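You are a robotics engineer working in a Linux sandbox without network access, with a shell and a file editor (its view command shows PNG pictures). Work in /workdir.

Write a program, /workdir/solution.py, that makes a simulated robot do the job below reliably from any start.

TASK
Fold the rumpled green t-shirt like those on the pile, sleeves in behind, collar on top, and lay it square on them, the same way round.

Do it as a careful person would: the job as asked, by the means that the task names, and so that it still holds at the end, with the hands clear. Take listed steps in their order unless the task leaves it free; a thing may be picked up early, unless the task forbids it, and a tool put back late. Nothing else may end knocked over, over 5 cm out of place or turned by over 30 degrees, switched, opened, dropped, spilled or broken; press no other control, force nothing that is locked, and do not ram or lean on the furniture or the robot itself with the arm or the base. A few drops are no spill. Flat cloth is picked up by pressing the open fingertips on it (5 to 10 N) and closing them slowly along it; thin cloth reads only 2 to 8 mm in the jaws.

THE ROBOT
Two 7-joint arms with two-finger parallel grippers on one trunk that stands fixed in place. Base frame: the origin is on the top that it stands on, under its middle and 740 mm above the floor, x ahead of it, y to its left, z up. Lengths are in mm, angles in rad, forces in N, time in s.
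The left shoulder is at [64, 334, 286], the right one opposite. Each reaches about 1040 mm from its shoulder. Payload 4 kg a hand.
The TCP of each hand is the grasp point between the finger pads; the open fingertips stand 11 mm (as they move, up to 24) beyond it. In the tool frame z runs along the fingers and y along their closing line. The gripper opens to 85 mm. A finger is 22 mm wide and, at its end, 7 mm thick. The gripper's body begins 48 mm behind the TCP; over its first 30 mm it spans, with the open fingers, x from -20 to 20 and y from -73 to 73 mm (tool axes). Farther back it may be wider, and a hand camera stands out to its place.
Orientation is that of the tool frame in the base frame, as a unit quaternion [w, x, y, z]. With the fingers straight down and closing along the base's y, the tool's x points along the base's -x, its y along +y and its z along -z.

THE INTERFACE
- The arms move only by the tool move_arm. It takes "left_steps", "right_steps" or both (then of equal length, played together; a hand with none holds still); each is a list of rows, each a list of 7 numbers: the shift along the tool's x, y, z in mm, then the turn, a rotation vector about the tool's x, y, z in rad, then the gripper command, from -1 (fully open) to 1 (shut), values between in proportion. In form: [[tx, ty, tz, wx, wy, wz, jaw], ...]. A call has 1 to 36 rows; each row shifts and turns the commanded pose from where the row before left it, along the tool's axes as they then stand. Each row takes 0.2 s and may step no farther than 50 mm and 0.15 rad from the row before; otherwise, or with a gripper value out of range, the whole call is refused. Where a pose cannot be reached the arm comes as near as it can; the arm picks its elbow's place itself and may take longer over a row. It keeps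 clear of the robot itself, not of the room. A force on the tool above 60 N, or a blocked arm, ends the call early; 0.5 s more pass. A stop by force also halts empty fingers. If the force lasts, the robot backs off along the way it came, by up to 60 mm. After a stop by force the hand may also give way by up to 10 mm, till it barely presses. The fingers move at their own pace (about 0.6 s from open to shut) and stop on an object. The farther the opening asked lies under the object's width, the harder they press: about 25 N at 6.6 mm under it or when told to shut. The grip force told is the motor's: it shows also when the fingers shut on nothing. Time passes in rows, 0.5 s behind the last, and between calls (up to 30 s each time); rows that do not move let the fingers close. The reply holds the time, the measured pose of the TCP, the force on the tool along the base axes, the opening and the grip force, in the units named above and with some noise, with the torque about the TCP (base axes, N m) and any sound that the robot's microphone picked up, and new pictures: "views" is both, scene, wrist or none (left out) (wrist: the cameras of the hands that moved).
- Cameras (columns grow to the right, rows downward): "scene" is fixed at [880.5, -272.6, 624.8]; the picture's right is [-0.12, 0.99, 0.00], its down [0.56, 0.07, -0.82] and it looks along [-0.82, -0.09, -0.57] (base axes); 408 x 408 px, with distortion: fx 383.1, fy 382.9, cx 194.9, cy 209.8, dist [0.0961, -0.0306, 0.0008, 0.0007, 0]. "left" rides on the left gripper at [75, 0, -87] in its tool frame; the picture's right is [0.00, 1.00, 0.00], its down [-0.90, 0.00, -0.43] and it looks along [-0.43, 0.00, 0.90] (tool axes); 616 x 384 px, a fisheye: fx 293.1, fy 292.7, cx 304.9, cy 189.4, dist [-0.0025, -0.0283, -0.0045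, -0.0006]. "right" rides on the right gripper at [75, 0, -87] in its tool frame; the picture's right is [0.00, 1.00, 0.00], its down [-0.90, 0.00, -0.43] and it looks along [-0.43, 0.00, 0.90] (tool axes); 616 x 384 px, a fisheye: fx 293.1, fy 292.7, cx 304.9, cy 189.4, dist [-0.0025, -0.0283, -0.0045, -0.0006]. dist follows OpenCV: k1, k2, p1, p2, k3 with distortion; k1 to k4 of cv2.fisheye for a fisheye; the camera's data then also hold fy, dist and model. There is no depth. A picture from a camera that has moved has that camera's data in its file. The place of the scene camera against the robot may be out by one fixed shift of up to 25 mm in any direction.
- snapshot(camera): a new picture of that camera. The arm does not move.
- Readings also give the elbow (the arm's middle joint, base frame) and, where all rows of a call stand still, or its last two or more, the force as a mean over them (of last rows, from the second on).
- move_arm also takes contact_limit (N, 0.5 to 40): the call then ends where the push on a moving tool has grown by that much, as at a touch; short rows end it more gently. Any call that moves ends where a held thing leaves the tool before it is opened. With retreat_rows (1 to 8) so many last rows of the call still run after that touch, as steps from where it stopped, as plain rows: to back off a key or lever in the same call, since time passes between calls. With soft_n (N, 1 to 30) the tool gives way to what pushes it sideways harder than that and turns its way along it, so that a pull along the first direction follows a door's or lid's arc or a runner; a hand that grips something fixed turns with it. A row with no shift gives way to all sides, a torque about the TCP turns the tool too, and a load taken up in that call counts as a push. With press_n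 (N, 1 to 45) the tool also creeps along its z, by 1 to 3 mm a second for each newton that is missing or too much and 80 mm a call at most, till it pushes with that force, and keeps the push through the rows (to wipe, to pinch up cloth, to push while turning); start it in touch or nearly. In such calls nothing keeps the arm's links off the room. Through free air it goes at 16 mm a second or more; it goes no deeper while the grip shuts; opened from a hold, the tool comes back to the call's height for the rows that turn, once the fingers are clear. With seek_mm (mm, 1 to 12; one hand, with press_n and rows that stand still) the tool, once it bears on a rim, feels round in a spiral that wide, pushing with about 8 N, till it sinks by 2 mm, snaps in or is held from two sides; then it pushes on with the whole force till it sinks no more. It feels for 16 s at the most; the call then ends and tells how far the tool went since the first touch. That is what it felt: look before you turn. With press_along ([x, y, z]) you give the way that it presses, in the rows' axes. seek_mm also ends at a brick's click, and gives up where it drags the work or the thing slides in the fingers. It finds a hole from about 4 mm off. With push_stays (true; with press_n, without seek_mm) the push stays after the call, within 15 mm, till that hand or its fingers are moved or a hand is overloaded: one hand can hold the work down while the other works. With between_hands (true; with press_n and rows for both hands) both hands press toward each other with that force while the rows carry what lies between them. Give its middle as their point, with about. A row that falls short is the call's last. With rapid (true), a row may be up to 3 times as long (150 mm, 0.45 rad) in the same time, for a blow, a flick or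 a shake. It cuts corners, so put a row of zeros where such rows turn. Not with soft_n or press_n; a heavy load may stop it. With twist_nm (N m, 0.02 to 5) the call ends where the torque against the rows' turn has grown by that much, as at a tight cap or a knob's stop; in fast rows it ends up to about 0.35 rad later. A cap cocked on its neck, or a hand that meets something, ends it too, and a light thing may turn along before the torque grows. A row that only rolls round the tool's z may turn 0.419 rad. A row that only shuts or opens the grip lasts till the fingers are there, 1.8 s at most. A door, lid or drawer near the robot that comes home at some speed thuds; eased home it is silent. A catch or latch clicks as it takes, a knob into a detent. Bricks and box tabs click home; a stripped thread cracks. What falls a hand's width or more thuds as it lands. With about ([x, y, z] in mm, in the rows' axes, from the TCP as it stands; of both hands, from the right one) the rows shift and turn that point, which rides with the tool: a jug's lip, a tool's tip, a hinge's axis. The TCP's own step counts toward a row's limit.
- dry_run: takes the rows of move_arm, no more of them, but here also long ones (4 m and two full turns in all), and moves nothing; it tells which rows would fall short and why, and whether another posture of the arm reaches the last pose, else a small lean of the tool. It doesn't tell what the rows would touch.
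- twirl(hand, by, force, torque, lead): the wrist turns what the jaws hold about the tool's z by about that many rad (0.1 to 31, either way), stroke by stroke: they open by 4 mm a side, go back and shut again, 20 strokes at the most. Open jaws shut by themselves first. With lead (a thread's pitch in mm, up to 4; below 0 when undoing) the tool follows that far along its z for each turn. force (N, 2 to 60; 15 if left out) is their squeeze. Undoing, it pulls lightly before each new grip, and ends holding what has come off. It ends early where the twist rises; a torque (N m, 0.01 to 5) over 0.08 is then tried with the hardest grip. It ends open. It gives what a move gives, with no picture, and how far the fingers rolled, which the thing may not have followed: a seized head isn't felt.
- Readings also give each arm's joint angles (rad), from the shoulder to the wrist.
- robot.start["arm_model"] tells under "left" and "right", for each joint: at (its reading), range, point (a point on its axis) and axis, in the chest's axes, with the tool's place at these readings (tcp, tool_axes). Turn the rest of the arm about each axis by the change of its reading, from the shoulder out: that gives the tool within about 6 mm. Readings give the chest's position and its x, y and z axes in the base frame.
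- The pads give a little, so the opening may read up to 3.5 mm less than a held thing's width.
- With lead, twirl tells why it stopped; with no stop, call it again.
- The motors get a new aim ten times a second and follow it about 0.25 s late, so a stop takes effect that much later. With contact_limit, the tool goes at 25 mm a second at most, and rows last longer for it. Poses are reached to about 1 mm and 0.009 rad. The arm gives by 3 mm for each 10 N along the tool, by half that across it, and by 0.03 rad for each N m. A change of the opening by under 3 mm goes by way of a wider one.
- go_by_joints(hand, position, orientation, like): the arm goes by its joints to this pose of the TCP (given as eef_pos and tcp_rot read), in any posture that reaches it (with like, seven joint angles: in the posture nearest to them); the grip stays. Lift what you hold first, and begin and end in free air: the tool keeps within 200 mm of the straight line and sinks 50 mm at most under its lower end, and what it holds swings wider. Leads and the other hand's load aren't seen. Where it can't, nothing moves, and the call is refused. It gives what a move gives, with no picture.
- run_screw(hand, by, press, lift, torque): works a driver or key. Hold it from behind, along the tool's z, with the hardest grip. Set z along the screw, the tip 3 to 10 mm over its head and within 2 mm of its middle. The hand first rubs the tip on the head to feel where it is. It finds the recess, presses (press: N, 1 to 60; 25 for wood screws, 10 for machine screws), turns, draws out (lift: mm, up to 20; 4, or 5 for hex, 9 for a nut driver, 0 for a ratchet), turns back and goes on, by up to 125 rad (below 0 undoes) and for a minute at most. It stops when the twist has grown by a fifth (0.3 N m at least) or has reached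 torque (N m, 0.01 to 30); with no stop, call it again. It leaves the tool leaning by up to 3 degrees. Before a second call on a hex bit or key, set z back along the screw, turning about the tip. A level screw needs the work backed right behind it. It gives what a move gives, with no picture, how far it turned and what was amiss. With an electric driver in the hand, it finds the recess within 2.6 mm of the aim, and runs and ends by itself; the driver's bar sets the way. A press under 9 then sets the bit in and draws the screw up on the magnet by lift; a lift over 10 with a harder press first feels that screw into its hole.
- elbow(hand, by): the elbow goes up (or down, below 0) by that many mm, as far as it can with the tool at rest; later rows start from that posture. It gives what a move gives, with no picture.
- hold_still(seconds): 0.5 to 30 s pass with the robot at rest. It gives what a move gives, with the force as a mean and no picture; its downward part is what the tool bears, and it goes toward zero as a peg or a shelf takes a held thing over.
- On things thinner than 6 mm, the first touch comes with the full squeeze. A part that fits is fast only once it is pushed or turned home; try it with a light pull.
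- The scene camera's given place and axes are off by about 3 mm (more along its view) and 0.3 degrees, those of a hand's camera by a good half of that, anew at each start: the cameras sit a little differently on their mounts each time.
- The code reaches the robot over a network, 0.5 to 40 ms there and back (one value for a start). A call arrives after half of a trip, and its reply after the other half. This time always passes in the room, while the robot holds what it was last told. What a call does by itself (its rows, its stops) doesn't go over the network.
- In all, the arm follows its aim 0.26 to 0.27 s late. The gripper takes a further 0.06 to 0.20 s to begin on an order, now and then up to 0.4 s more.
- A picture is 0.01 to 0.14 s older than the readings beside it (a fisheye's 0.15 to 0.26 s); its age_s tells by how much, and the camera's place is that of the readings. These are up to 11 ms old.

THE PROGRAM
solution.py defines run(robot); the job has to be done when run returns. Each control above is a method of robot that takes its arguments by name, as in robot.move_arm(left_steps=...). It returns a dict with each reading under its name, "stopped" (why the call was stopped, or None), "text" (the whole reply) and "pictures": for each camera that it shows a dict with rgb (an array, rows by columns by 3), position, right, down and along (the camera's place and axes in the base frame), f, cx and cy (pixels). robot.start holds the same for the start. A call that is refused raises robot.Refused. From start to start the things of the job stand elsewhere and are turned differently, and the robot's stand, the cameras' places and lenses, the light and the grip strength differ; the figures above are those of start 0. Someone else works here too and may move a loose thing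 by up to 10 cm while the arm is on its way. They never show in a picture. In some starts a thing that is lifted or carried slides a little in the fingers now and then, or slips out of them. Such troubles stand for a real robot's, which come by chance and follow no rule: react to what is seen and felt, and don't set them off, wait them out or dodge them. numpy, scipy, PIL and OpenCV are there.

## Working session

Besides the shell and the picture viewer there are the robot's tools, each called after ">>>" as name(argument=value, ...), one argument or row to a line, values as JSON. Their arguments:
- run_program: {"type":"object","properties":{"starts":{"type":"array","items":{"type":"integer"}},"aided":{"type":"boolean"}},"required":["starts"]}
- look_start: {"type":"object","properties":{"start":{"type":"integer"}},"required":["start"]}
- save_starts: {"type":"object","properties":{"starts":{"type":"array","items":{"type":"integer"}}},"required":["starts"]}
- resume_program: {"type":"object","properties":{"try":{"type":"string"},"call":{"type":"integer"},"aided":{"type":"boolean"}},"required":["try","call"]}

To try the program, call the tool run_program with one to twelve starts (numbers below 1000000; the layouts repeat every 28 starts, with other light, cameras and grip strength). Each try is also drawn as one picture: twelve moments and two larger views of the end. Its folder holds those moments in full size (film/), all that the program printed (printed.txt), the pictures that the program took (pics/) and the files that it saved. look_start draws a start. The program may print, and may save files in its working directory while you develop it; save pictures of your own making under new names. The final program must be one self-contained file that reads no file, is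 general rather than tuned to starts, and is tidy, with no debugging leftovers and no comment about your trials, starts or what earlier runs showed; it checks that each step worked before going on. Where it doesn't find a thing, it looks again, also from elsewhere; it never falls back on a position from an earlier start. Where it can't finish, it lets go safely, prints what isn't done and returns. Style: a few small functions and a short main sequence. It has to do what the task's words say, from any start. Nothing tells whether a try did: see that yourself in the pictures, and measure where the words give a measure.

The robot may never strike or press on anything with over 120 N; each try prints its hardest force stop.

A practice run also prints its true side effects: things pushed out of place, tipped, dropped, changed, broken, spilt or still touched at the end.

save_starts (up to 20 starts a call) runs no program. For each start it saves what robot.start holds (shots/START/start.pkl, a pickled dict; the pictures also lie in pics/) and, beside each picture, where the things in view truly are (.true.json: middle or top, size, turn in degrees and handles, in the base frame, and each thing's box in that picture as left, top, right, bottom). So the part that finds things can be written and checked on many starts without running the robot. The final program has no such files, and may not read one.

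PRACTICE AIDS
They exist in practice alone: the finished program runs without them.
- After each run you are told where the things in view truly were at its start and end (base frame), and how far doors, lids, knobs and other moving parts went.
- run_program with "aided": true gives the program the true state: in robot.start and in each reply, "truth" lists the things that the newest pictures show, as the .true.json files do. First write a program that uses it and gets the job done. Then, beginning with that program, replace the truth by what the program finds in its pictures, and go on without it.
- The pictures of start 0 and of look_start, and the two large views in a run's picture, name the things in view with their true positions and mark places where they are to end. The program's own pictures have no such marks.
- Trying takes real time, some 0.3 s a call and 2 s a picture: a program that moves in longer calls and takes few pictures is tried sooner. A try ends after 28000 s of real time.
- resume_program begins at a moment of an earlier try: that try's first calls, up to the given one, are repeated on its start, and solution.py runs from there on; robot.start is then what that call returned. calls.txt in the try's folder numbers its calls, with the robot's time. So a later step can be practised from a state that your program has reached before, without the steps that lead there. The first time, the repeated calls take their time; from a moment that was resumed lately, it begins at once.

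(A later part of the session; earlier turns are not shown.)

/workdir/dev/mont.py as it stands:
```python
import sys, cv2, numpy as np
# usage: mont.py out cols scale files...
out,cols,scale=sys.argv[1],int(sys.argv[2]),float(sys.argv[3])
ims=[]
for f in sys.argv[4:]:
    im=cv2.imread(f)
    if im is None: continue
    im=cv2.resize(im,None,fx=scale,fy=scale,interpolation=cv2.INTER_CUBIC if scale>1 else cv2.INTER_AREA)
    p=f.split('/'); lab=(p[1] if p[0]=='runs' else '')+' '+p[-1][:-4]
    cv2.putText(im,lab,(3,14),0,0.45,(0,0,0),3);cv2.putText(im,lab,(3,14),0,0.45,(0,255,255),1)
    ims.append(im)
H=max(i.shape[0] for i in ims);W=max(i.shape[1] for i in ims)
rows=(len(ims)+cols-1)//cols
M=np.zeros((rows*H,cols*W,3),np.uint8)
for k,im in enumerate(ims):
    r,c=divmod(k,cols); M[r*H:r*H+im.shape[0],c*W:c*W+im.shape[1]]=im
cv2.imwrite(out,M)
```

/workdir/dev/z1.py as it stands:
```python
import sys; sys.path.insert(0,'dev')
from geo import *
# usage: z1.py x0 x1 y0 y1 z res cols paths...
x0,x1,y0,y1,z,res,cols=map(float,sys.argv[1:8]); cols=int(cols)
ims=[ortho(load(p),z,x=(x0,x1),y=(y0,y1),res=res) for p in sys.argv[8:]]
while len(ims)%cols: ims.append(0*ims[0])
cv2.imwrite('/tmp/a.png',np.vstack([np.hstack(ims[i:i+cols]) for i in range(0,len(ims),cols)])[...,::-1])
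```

```bash
cd /workdir; d=$(ls -d runs/* | tail -1); cut -c1-250 $d/moves.txt; python3 dev/mont.py /tmp/b.png 4 0.95 $d/pics/*scene.png; L=$(ls $d/pics/*left.png | tail -1); python3 dev/z1.py 100 420 -20 330 58 0.8 2 ${L%.png} ${L%left.png}right; cp /tmp/a.png /tmp/c.png; python3 dev/mont.py /tmp/a.png 2 0.9 $d/view0[234]*.png /tmp/c.png
```

```text
3 go_by 0 rt3 t109.2  r [ 450 -451  350] w85.0 F[ 0.5 -0.2  0.2] q[-0.3  0.2  0.   1.5 -0.   1.5  0.3] e[ 150 -364  697]
4 move_ 13 rt5 t112.5  l [367 -84  34] w44.1 F[-0.5  0.6 -0.4] q[ 0.8  0.8 -0.2  1.7  0.1  0.6 -1. ] e[277 126 586] r [ 363 -478   30] w40.1 F[-1.   0.4 -0.2] q[-0.3  0.6  0.2  2.2 -0.3  0.4 -0.8] e[ 286 -409  635]
5 move_ 13 rt27 t115.7  l [ 367 -107   26] w3.0 F[-1.   0.8  7.2] q[ 0.8  0.8 -0.2  1.6  0.1  0.6 -1. ] e[279 111 569] r [ 364 -478   27] w4.8 F[-1.5 -0.4  7.7] q[-0.3  0.6  0.2  2.2 -0.3  0.3 -0.8] e[ 286 -412  633]
6 move_ 11 rt24 t118.5  l [ 531 -118  375] w3.0 F[ 0.2  0.1 -0.6] q[ 0.5  0.7 -0.3  0.7 -0.1  1.5 -0.7] e[302 204 608] r [ 529 -496  381] w4.3 F[ 0.5 -0.6 -0.8] q[-0.1  0.5  0.4  1.  -0.2  1.7 -1.1] e[ 247 -360  662]
7 move_ 13 rt21 t121.7  l [ 205 -116   35] w3.0 F[ 0.1 -0.4  0.1] q[ 0.9  0.7 -0.3  2.2 -0.3 -0.1 -0.9] e[220 118 613] r [ 210 -495   34] w4.3 F[0.5 0.2 0.5] q[-0.4  0.6  0.4  2.4 -0.2  0.3 -0.7] e[ 270 -416  640]
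8 move_ 2 rt8 t123.0  l [ 205 -116   36] w23.4 F[-0.5  0.1  0. ] q[ 0.9  0.7 -0.3  2.2 -0.3 -0.1 -0.9] e[216 120 612] r [ 210 -496   34] w24.5 F[-0.1 -0.4  0.4] q[-0.4  0.6  0.4  2.4 -0.2  0.4 -0.7] e[ 270 -416  640]
9 move_ 8 rt8 t125.2  l [ 379 -116  173] w23.4 F[ 0.1  0.1 -0.1] q[ 0.6  0.5 -0.3  1.7 -0.2  0.6 -0.7] e[243 212 648] r [ 380 -494  173] w24.5 F[ 0.4 -0.7  0.1] q[-0.1  0.3  0.5  2.  -0.2  0.9 -0.9] e[ 189 -349  688]
10 move_ 12 rt5 t128.2  l [ 431 -145  422] w84.8 F[ 0.   0.  -0.8] q[ 0.8  0.7 -0.1  0.5 -0.   1.8 -0.9] e[252 128 602] r [ 453 -453  427] w85.2 F[ 0.  -0.1  0.3] q[-0.2  0.3  0.2  1.1 -0.   1.8  0.3] e[ 191 -359  682]
11 move_ 12 rt4 t132.3  l [386 -94  30] w33.9 F[-1.  -0.9 -0.2] q[ 0.7  0.9 -0.4  1.4  0.3  0.9  0.4] e[333 130 542] r [ 459 -430   28] w35.7 F[ 0.  -0.5  0.7] q[-0.   0.7  0.3  2.  -0.4  0.5 -0.8] e[ 325 -347  611]
12 move_ 13 rt20 t135.5  l [370 -97  26] w2.8 F[2.3 0.1 7.7] q[ 0.7  0.9 -0.4  1.5  0.3  0.8  0.3] e[322 126 548] r [ 459 -430   26] w3.7 F[-1.4  1.1  7.6] q[-0.   0.7  0.3  2.  -0.4  0.5 -0.8] e[ 329 -348  612]
13 move_ 12 rt19 t138.5  l [ 302 -102   32] w2.3 F[-0.3 -0.6  1.6] q[ 1.2  0.8 -0.   1.8  0.6  0.6 -0.3] e[164  54 587] r [ 303 -450   33] w2.6 F[0.6 0.7 1.7] q[-0.4  0.5  0.1  2.4 -0.5  0.2 -0.5] e[ 252 -414  652]
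14 move_ 2 rt8 t139.7  l [ 302 -102   31] w23.7 F[0.3 0.7 0. ] q[ 1.2  0.8 -0.   1.8  0.6  0.6 -0.3] e[164  54 587] r [ 303 -450   33] w24.7 F[-1.5  0.4  0.5] q[-0.4  0.5  0.1  2.4 -0.5  0.2 -0.5] e[ 252 -414  652]
15 move_ 14 rt8 t143.4  l [ 378 -115  174] w23.7 F[0.6 0.3 0.5] q[ 0.7  0.5 -0.2  1.7 -0.3  0.6 -0.6] e[228 204 651] r [ 381 -494  173] w24.7 F[ 0.1 -0.1  0.3] q[-0.1  0.3  0.5  2.  -0.2  0.9 -0.9] e[ 190 -349  684]
16 move_ 12 rt4 t146.4  l [ 430 -146  422] w85.4 F[ 0.4 -0.2 -0.7] q[ 0.9  0.7 -0.   0.4 -0.1  1.9 -0.9] e[245 125 603] r [ 452 -450  426] w85.5 F[ 0.7  0.2 -0.3] q[-0.1  0.3  0.2  1.1 -0.   1.8  0.3] e[ 194 -354  685]
17 move_ 7 rt1 t149.3  l [405 150 423] w85.4 F[ 0.3  0.2 -0.3] q[ 0.5  0.3  0.   1.2 -0.1  1.8 -0.4] e[164 286 689]
18 move_ 14 rt3 t152.7  r [ 262 -107   26] w43.9 F[-0.1 -0.7  0.6] q[ 0.9  0.6 -0.1  2.3  0.3  0.4 -1.2] e[ 218 -156  636]
19 move_ 13 rt19 t155.8  r [ 263 -127   28] w6.2 F[-1.   1.3  5.6] q[ 0.8  0.6 -0.   2.3  0.3  0.3 -1.1] e[ 216 -165  640]
20 move_ 7 rt13 t157.8  r [ 274 -276  152] w5.8 F[-0.5 -1.  -0.6] q[-0.2  0.2 -0.3  2.3 -0.1  0.9 -0.1] e[ 145 -355  698]
21 move_ 4 rt10 t159.3  r [ 284 -402  131] w5.8 F[-0.1 -0.8 -1.1] q[-0.7  0.4 -0.2  2.2 -0.1  0.9  0.5] e[ 176 -430  680]
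22 move_ 4 rt12 t160.8  r [ 291 -494   48] w5.8 F[ 0.5 -0.6 -0.2] q[-1.   0.7 -0.2  2.  -0.1  0.9  0.9] e[ 205 -572  598]
23 move_ 2 rt8 t162.1  r [ 291 -494   48] w23.7 F[ 0.3 -0.9 -0.2] q[-1.   0.7 -0.2  2.  -0.1  0.9  0.9] e[ 208 -569  596]
24 move_ 4 rt7 t163.5  r [ 292 -534  124] w23.7 F[ 0.2 -0.4 -0.2] q[-0.9  0.5 -0.1  1.9 -0.   1.1  0.7] e[ 191 -496  649]
25 move_ 9 rt4 t165.9  l [ 430 -150  423] w85.4 F[-0.1  0.7  0. ] q[ 0.9  0.7 -0.   0.4 -0.1  1.9 -0.9] e[250 120 595] r [ 453 -447  421] w84.9 F[-0.3 -0.2  0.2] q[-0.4  0.3 -0.2  1.1  0.1  1.8  0.2] e[ 185 -387  682]
26 move_ 14 rt3 t170.4  l [404 453 422] w85.4 F[-0.3  0.5 -0.5] q[-0.1  0.2  0.3  1.3 -0.   1.8  0.4] e[147 346 697]
27 move_ 10 rt5 t173.1  r [ 286 -512   40] w54.1 F[-0.2  0.3 -0.6] q[-0.8  0.5 -0.1  2.3 -0.   0.4  0.7] e[ 196 -495  649]
28 move_ 13 rt21 t176.2  r [ 286 -486   31] w2.4 F[-0.6 -1.7  5.4] q[-0.8  0.6 -0.1  2.3 -0.   0.3  0.7] e[ 214 -492  641]
29 move_ 11 rt19 t179.1  r [ 395 -327  291] w2.4 F[ 0.  -0.9  0. ] q[-0.1  0.1 -0.1  1.8  0.   1.2 -0. ] e[ 100 -338  705]
30 move_ 12 rt16 t182.1  r [ 429 -152  304] w2.4 F[ 0.1  0.2 -0.1] q[ 0.1  0.3 -0.5  1.6  0.1  1.3  1.2] e[ 177 -326  691]
31 move_ 10 rt17 t184.6  r [386 176 305] w2.4 F[0.  0.1 0.4] q[ 0.8  0.8 -0.5  0.7  0.3  1.7  0.6] e[ 263 -110  583]
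32 move_ 13 rt23 t187.8  r [196 138  91] w2.4 F[-0.1 -0.2 -0.4] q[ 0.8  0.9 -0.6  1.5  0.2  1.1  0.4] e[ 281 -104  564]
33 move_ 2 rt7 t189.0  r [196 138  91] w30.5 F[1.  0.2 0. ] q[ 0.8  0.9 -0.6  1.5  0.2  1.1  0.4] e[ 281 -104  564]
34 move_ 5 rt7 t190.6  r [166 136 176] w30.5 F[1.  0.2 0. ] q[ 0.8  0.7 -0.6  1.4  0.1  1.2  0.4] e[ 247 -133  607]
35 move_ 14 rt6 t194.7  l [399 302 423] w85.4 F[ 0.4 -0.3 -0.8] q[ 0.2  0.1  0.1  1.4 -0.   1.7 -0.1] e[ 85 332 704] r [441 -48 419] w85.3 F[-0.9 -0.3  0. ] q[ 0.6  0.4 -0.1  1.   0.1  1.8 -0.7] e[ 202 -245  670]
```

View /tmp/a.png

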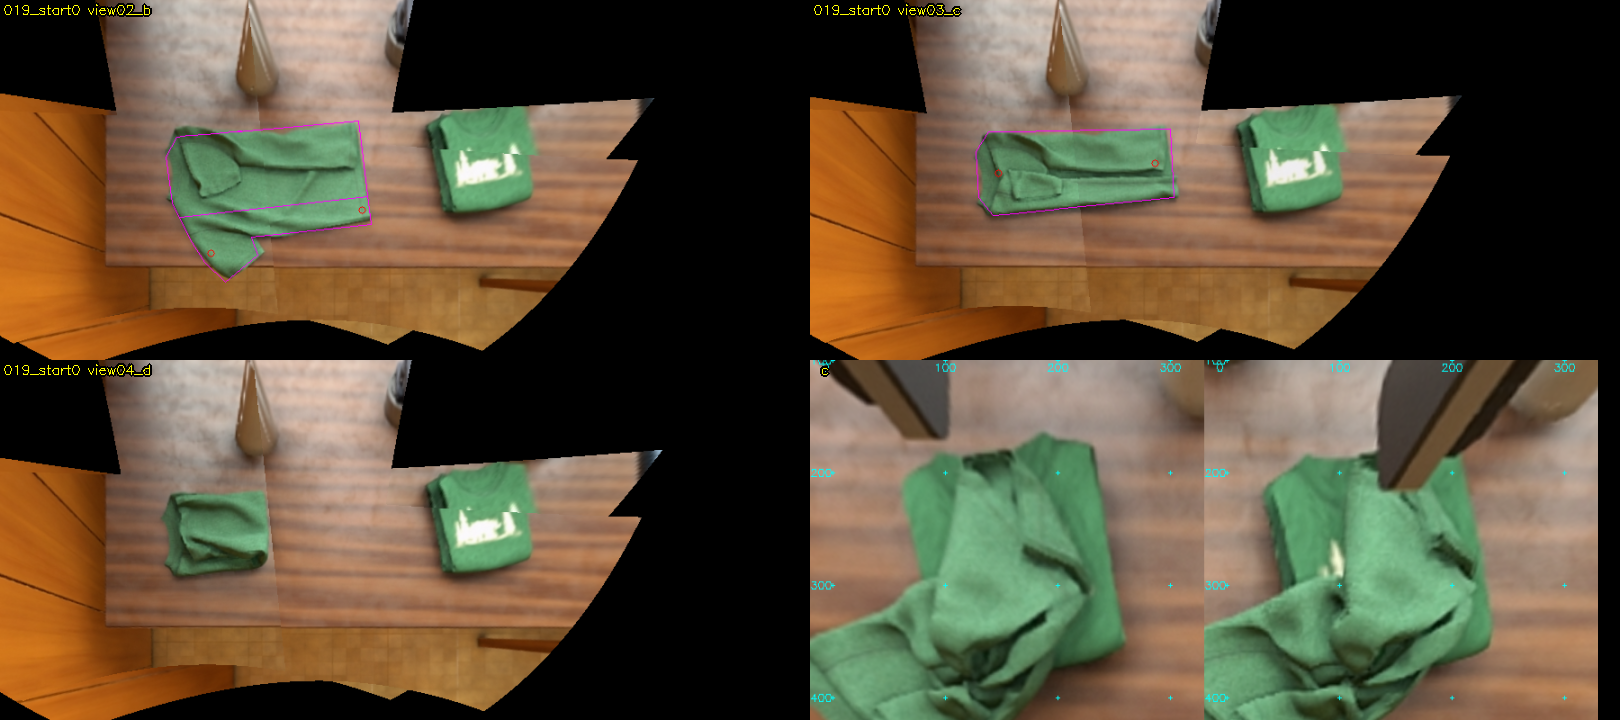

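View /tmp/b.png

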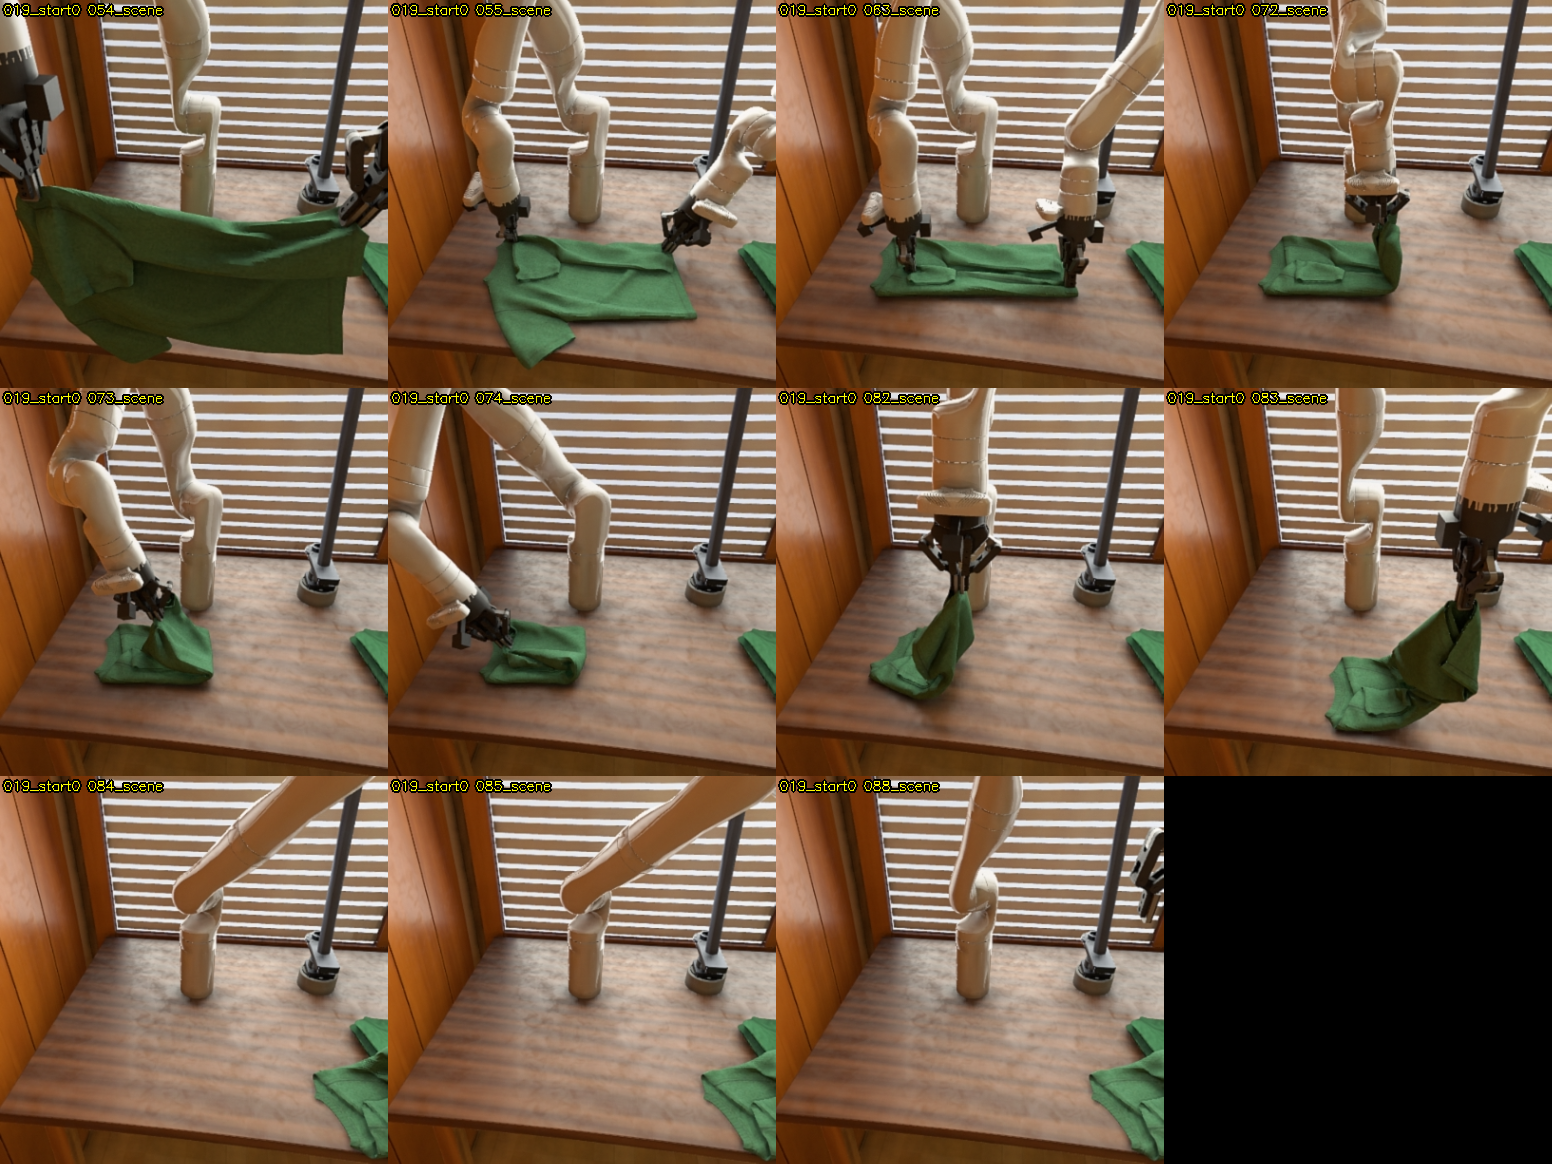

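```bash
cd /workdir; ls; ls dev runs; cat dev/p1_motion.py
```

```text
dev
pics
runs
shots
solution.py
start0
dev:
base.py
dbg.py
e1.py
e10.py
e11.py
e2.py
e3.py
e4.py
e5.py
e6.py
e7.py
e8.py
e9.py
fake.py
geo.py
kin.py
m.py
m_a.png
m_b.png
mont.py
p1_motion.py
p2_vision.py
p3_shape.py
t1.py
t2.py
t3.py
v.png
z1.py

runs:
002_start1
004_start0
005_start0
006_start0
006_start28
006_start56
006_start84
007_start1
007_start10
007_start11
007_start12
007_start2
007_start3
007_start4
007_start5
007_start6
007_start7
007_start8
007_start9
008_start13
008_start14
008_start15
008_start16
008_start17
008_start18
008_start19
008_start20
008_start21
008_start22
008_start23
008_start24
009_start25
009_start26
009_start27
009_start4
010_start0
011_start0
012_start0
013_start0
014_start0
015_start0
016_start0
017_start0
018_start0
019_start0
import cv2
import numpy as np
from scipy import ndimage
from scipy.spatial.transform import Rotation

HANDS = ("left", "right")
SHOULDER = {"left": np.array([60.0, 330.0, 286.0]), "right": np.array([60.0, -330.0, 286.0])}
UPPER_ARM, FOREARM, HAND, TIP = 421.0, 314.0, 334.0, 24.0
X, Y, Z = np.eye(3)


class Trouble(Exception):
    """A step did not work; the hands let go and the shirt is looked at anew."""


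def unit(v):
    return np.asarray(v, float) / max(np.linalg.norm(v), 1e-9)


def at(xy, z):
    return np.array([xy[0], xy[1], z], float)


def turn(axis, angle):
    return Rotation.from_rotvec(unit(axis) * angle).as_matrix()


def heading(angle):
    return np.array([np.cos(angle), np.sin(angle)])


def angle_of(v):
    return np.arctan2(v[1], v[0])


def wrap(angle):
    return (angle + np.pi) % (2 * np.pi) - np.pi


def down(camera=0.0):
    """Fingers straight down, with the hand camera standing out toward this heading."""
    return turn(Z, camera) @ np.diag([1.0, -1.0, -1.0])


def leaned(rot, toward, angle):
    """The orientation with the hand's body leaned over in a level direction."""
    return turn(np.cross(Z, at(toward, 0)), angle) @ rot


def strain(hand, pos, rot):
    """How far elbow or wrist would be bent past their easy range at this pose."""
    v = pos - HAND * rot[:, 2] - SHOULDER[hand]
    d = np.linalg.norm(v)
    straight = (d * d - UPPER_ARM ** 2 - FOREARM ** 2) / (2 * UPPER_ARM * FOREARM)
    dip = np.arccos(np.clip((d * d + FOREARM ** 2 - UPPER_ARM ** 2) / (2 * d * FOREARM), -1, 1))
    forearm = np.cos(dip) * v / d - np.sin(dip) * unit(Z - v * v[2] / d ** 2)
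    wrist = np.arccos(np.clip(forearm @ rot[:, 2], -1, 1))
    return max(0.0, -0.75 - straight, straight - 0.92, wrist - 1.9)


def reachable(hand, pos, rot, away=X):
    """The orientation, leaned as little as the arm needs: back for far places, away for near ones."""
    back = SHOULDER[hand] - pos
    options = (leaned(rot, way, angle) for angle in np.arange(0, 1.3, 0.02) for way in (back, away))
    return next((r for r in options if strain(hand, pos, r) == 0), rot)


def jaw_for(opening):
    return 1 - 2 * opening / 85.0


class Arms:
    """Straight-line moves of one or both hands; a position is that of the shut fingers' tips."""

    def __init__(self, robot):
        self.robot = robot
        self.state = robot.start
        self.opening = {h: 85.0 if self.width(h) > 20 else 0.0 for h in HANDS}
        self.wish = {h: self.rot(h) for h in HANDS}

    def pos(self, hand):
        return np.array(self.state[hand + "_eef_pos"], float) + TIP * self.rot(hand)[:, 2]

    def rot(self, hand):
        return Rotation.from_quat(np.roll(self.state[hand + "_tcp_rot"], -1)).as_matrix()

    def width(self, hand):
        return self.state[hand + "_gripper_width"]

    def force(self, hand):
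        return np.array(self.state[hand + "_ft_force"], float)

    def go(self, *legs, hold=0, **options):
        """Each leg maps hands to (position, orientation, opening); what is left out or None stays."""
        hands = [h for h in HANDS if any(h in leg for leg in legs)]
        now = {h: (self.pos(h), self.rot(h), self.opening[h]) for h in hands}
        rows = {h: [] for h in hands}
        for leg in legs:
            goal, count = dict(now), leg.get("rows", 1)
            for h in set(leg) & set(HANDS):
                pos, rot, opening = (*leg[h], None, None)[:3]
                self.wish[h] = self.wish[h] if rot is None else rot
                if pos is not None:
                    goal[h] = (np.asarray(pos, float), reachable(h, np.asarray(pos, float), self.wish[h]), goal[h][2])
                if opening is not None:
                    goal[h] = (*goal[h][:2], opening)
                count = max(count, np.linalg.norm(goal[h][0] - now[h][0]) / leg.get("step", 46),
                            Rotation.from_matrix(now[h][1].T @ goal[h][1]).magnitude() / 0.148)
            count = int(np.ceil(count))
            for h in hands:
                (p, r, w), (q, s, v) = now[h], goal[h]
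                spin = Rotation.from_matrix(r.T @ s).as_rotvec() / count
                swing = TIP * (Z - Rotation.from_rotvec(spin).apply(Z))
                for i in range(count):
                    shift = (r @ Rotation.from_rotvec(spin * i).as_matrix()).T @ (q - p) / count + swing
                    rows[h].append([*shift, *spin, jaw_for(w + (v - w) * (i + 1) / count)])
            now = goal
        for h in hands:
            rows[h] += [[0] * 6 + [jaw_for(now[h][2])]] * hold
            self.opening[h] = now[h][2]
        for i in range(0, len(rows[hands[0]]), 36):
            steps = {h + "_steps": np.array(rows[h][i:i + 36], float).tolist() for h in hands}
            self.state = self.robot.move_arm(**steps, **options)
            if self.state["stopped"] or "out of reach" in self.state["text"]:
                break
        return max(np.linalg.norm(self.pos(h) - now[h][0]) for h in hands) < 12

    def picture(self, camera):
        return self.robot.snapshot(camera=camera)["pictures"][camera]
```

```bash
cd /workdir; cat dev/p2_vision.py dev/p3_shape.py dev/dbg.py
```

```text
CELL = 2.0
CORNER = np.array([-100.0, -900.0])
GRID = CORNER + CELL * np.stack(np.mgrid[:400, :900], -1)
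PILE_LENGTH, PILE_WIDTH = 229.0, 189.0


def pixels(picture, points):
    """Where points of the base frame lie in a hand camera's picture, and whether they can be seen."""
    d = points - picture["position"]
    x, y, z = d @ picture["right"], d @ picture["down"], d @ picture["along"]
    r = np.hypot(x, y) + 1e-9
    theta = np.arctan2(r, z)
    scale = theta * np.polyval([*picture["dist"][3::-1], 1], theta ** 2) / r
    x, y = x * scale, y * scale
    u, v = picture["f"] * x + picture["cx"], picture["fy"] * y + picture["cy"]
    rows, cols = picture["rgb"].shape[:2]
    fingers = ((y > 0.09) & (np.abs(x) > 0.29)) | (y > 0.53)
    seen = (theta < 1.0) & (u > 1) & (u < cols - 2) & (v > 1) & (v < rows - 2) & ~fingers
    return u.astype(np.float32), v.astype(np.float32), seen


class View:
    """The plane at height z seen from above, each cell taken from the nearest camera that shows it."""

    def __init__(self, pictures, z=4.0):
        points = np.dstack([GRID, np.full(GRID.shape[:2], z)])
        self.rgb = np.zeros(points.shape, np.uint8)
        nearest = np.full(points.shape[:2], np.inf)
        for picture in pictures:
            u, v, seen = pixels(picture, points)
            distance = np.linalg.norm(points - picture["position"], axis=-1)
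            take = seen & (distance < nearest)
            self.rgb[take] = cv2.remap(np.ascontiguousarray(picture["rgb"]), u, v, cv2.INTER_LINEAR)[take]
            nearest[take] = distance[take]
        self.seen = np.isfinite(nearest)
        r, g, b = np.moveaxis(np.log(cv2.GaussianBlur(self.rgb, (0, 0), 0.7) + 6.0), -1, 0)
        self.yellow = 2 * g - r - b
        green = ndimage.binary_opening((g - r > 0.1) & (g - b > 0.03) & self.seen, iterations=1)
        pale = (np.minimum(r, b) > np.median(g[green]) - 0.05) & (g - r > -0.08) if green.any() else green
        wrapped = ndimage.binary_fill_holes(ndimage.binary_closing(green, iterations=2))
        self.print = ndimage.binary_opening(wrapped & ~green & pale)
        self.cloth = wrapped

    def patches(self, without=None):
        """The pieces of green cloth, largest first."""
        labels, count = ndimage.label(self.cloth if without is None else self.cloth & ~without)
        found = [labels == i for i in range(1, count + 1) if np.count_nonzero(labels == i) * CELL ** 2 > 4000]
        return sorted(found, key=np.count_nonzero, reverse=True)


def first_rise(profile, places):
    """The place at which the table's colour first gives way to a yellower one."""
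    known = np.isfinite(profile)
    profile, places = ndimage.median_filter(profile[known], 5), places[known]
    rise = np.array([np.min(profile[i + 2:i + 12]) - np.median(profile[i - 12:i - 2]) for i in range(12, len(profile) - 12)])
    if not len(rise) or rise.max() < 0.1:
        return None
    first = np.argmax(rise > max(0.1, 0.5 * rise.max()))
    return places[12 + first + int(np.argmax(np.gradient(profile)[12 + first:24 + first]))]


def table_edges(view):
    """The x of the table's front edge and the y of the wall at its right end."""
    bare = np.ma.array(view.yellow, mask=~view.seen | ndimage.binary_dilation(view.cloth, iterations=8))
    x, y = GRID[:, 0, 0], GRID[0, :, 1]
    front = first_rise(np.ma.median(bare[x > 250][:, np.abs(y - 50) < 300], axis=1).filled(np.nan), x[x > 250])
    if front is None:
        return None
    rows = bare[(x > 180) & (x < front - 10)][:, y < -250]
    wall = first_rise(np.ma.median(rows, axis=0).filled(np.nan)[::-1], y[y < -250][::-1])
    return None if wall is None else (front, wall)


def packet_pose(patch, print_):
    """Middle, unit direction toward the collar, length and width of a folded shirt lying print up."""
    points = GRID[patch]
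    middle, size, degrees = cv2.minAreaRect(points.astype(np.float32))
    along = heading(np.radians(degrees) + (np.pi / 2 if size[0] < size[1] else 0))
    if (print_ & patch).any() and (GRID[print_ & patch].mean(0) - middle) @ along > 0:
        along = -along
    return np.array(middle), along, max(size), min(size)


HALF_OUTLINE = np.array([(0, 155), (268, 148), (260, 190), (338, 240), (378, 192), (404, 138), (434, 51)], float)
OUTLINE = np.vstack([HALF_OUTLINE, HALF_OUTLINE[::-1] * (1, -1)])


def resampled(polygon, step):
    closed = np.vstack([polygon, polygon[:1]])
    run = np.r_[0, np.cumsum(np.linalg.norm(np.diff(closed, axis=0), axis=1))]
    places = np.arange(0, run[-1], step)
    return np.stack([np.interp(places, run, closed[:, i]) for i in (0, 1)], -1)


def rim(patch, step=4.0):
    """Evenly spaced points around a patch."""
    contour = max(cv2.findContours(patch.astype(np.uint8), cv2.RETR_EXTERNAL, cv2.CHAIN_APPROX_NONE)[0], key=len)
    return resampled(ndimage.gaussian_filter1d(CORNER + CELL * contour[:, 0, ::-1], 1.0, axis=0, mode="wrap"), step)


def placed(points, pose):
    """Points given along and across a shirt, in the base frame; pose is its hem's middle and its heading."""
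    along = heading(pose[2])
    return pose[:2] + np.asarray(points, float) @ np.array([along, (-along[1], along[0])])


def sample(image, points):
    cells = np.clip(np.rint((points - CORNER) / CELL).astype(int), 0, np.array(image.shape[:2]) - 1)
    return image[cells[..., 0], cells[..., 1]]


def fit_outline(patch, outline=OUTLINE):
    """The pose in which the outline best follows the patch's rim, and the mean miss."""
    depth = CELL * (ndimage.distance_transform_edt(patch) - ndimage.distance_transform_edt(~patch))
    miss = np.minimum(np.abs(depth), 20) + 0.1 * np.clip(depth, 0, 100)
    points = resampled(outline, 12.0)
    middle = points.mean(0)

    def best_near(centre, angles, reach, step):
        shifts = centre + np.stack(np.mgrid[-reach:reach + 1:step, -reach:reach + 1:step], -1).reshape(-1, 2)
        for angle in angles:
            costs = sample(miss, shifts[:, None] + placed(points - middle, np.array([0, 0, angle]))).mean(1)
            yield costs.min(), angle, shifts[costs.argmin()]

    coarse = sorted(best_near(GRID[patch].mean(0), np.arange(0, 6.28, 0.1), 96, 8), key=lambda c: c[0])[:6]
    cost, angle, centre = min((c for _, a, p in coarse for c in best_near(p, a + np.arange(-0.06, 0.07, 0.015), 10, 2)),
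                              key=lambda c: c[0])
    return np.r_[placed(-middle, np.r_[centre, angle]), wrap(angle)], cost


import time as _time, os as _os, pickle as _pickle
np.set_printoptions(precision=1, suppress=True, linewidth=200)
class _Spy:
    def __init__(self, robot):
        self._r = robot; self.start = robot.start; self.Refused = robot.Refused; self.log = open('moves.txt', 'w'); self.n = 0; self.clock = robot.start['clock']
    def __getattr__(self, name):
        def call(**kw):
            t = _time.time(); s = getattr(self._r, name)(**kw); self.n += 1; self.clock = s.get('clock', self.clock)
            if name != 'snapshot':
                hs = [h for h in HANDS if h + '_steps' in kw or kw.get('hand') == h]
                line = '%d %s %s rt%.0f t%.1f %s ' % (self.n, name[:5], len(kw.get('left_steps', kw.get('right_steps', []))), _time.time() - t, s['clock'], 'STOP ' + s['stopped'][:70] if s['stopped'] else '')
                line += ' '.join('%s %s w%.1f F%s q%s e%s' % (h[0], np.round(s[h + '_eef_pos']).astype(int), s[h + '_gripper_width'], np.array(s[h + '_ft_force']), np.array(s[h + '_joint angles']), np.round(s[h + '_elbow']).astype(int)) for h in hs)
                for l in s['text'].splitlines():
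                    if 'out of reach' in l or 'sound' in l or 'heard' in l or 'slip' in l:
                        line += '\n   ! ' + l; print('  !', self.n, l)
                if s['stopped'] and 'as much as was asked' not in s['stopped']: print('  STOP', self.n, s['stopped'])
                self.log.write(line + '\n'); self.log.flush()
            return s
        return call
_count = [0]
def show(view, name, marks=(), lines=(), text=''):
    _count[0] += 1
    im = view.rgb.copy()
    px = lambda p: np.rint((np.asarray(p)[..., 1::-1] - CORNER[::-1]) / CELL).astype(np.int32)
    for l in lines: cv2.polylines(im, [px(l)], True, (255, 0, 255), 1)
    for m in marks: cv2.circle(im, tuple(map(int, px(m))), 4, (255, 0, 0), 1)
    _pickle.dump(dict(rgb=view.rgb, seen=view.seen, cloth=view.cloth, print=view.print), open('view%02d.pkl' % _count[0], 'wb'))
    cv2.imwrite('view%02d_%s.png' % (_count[0], name), im[..., ::-1])
```

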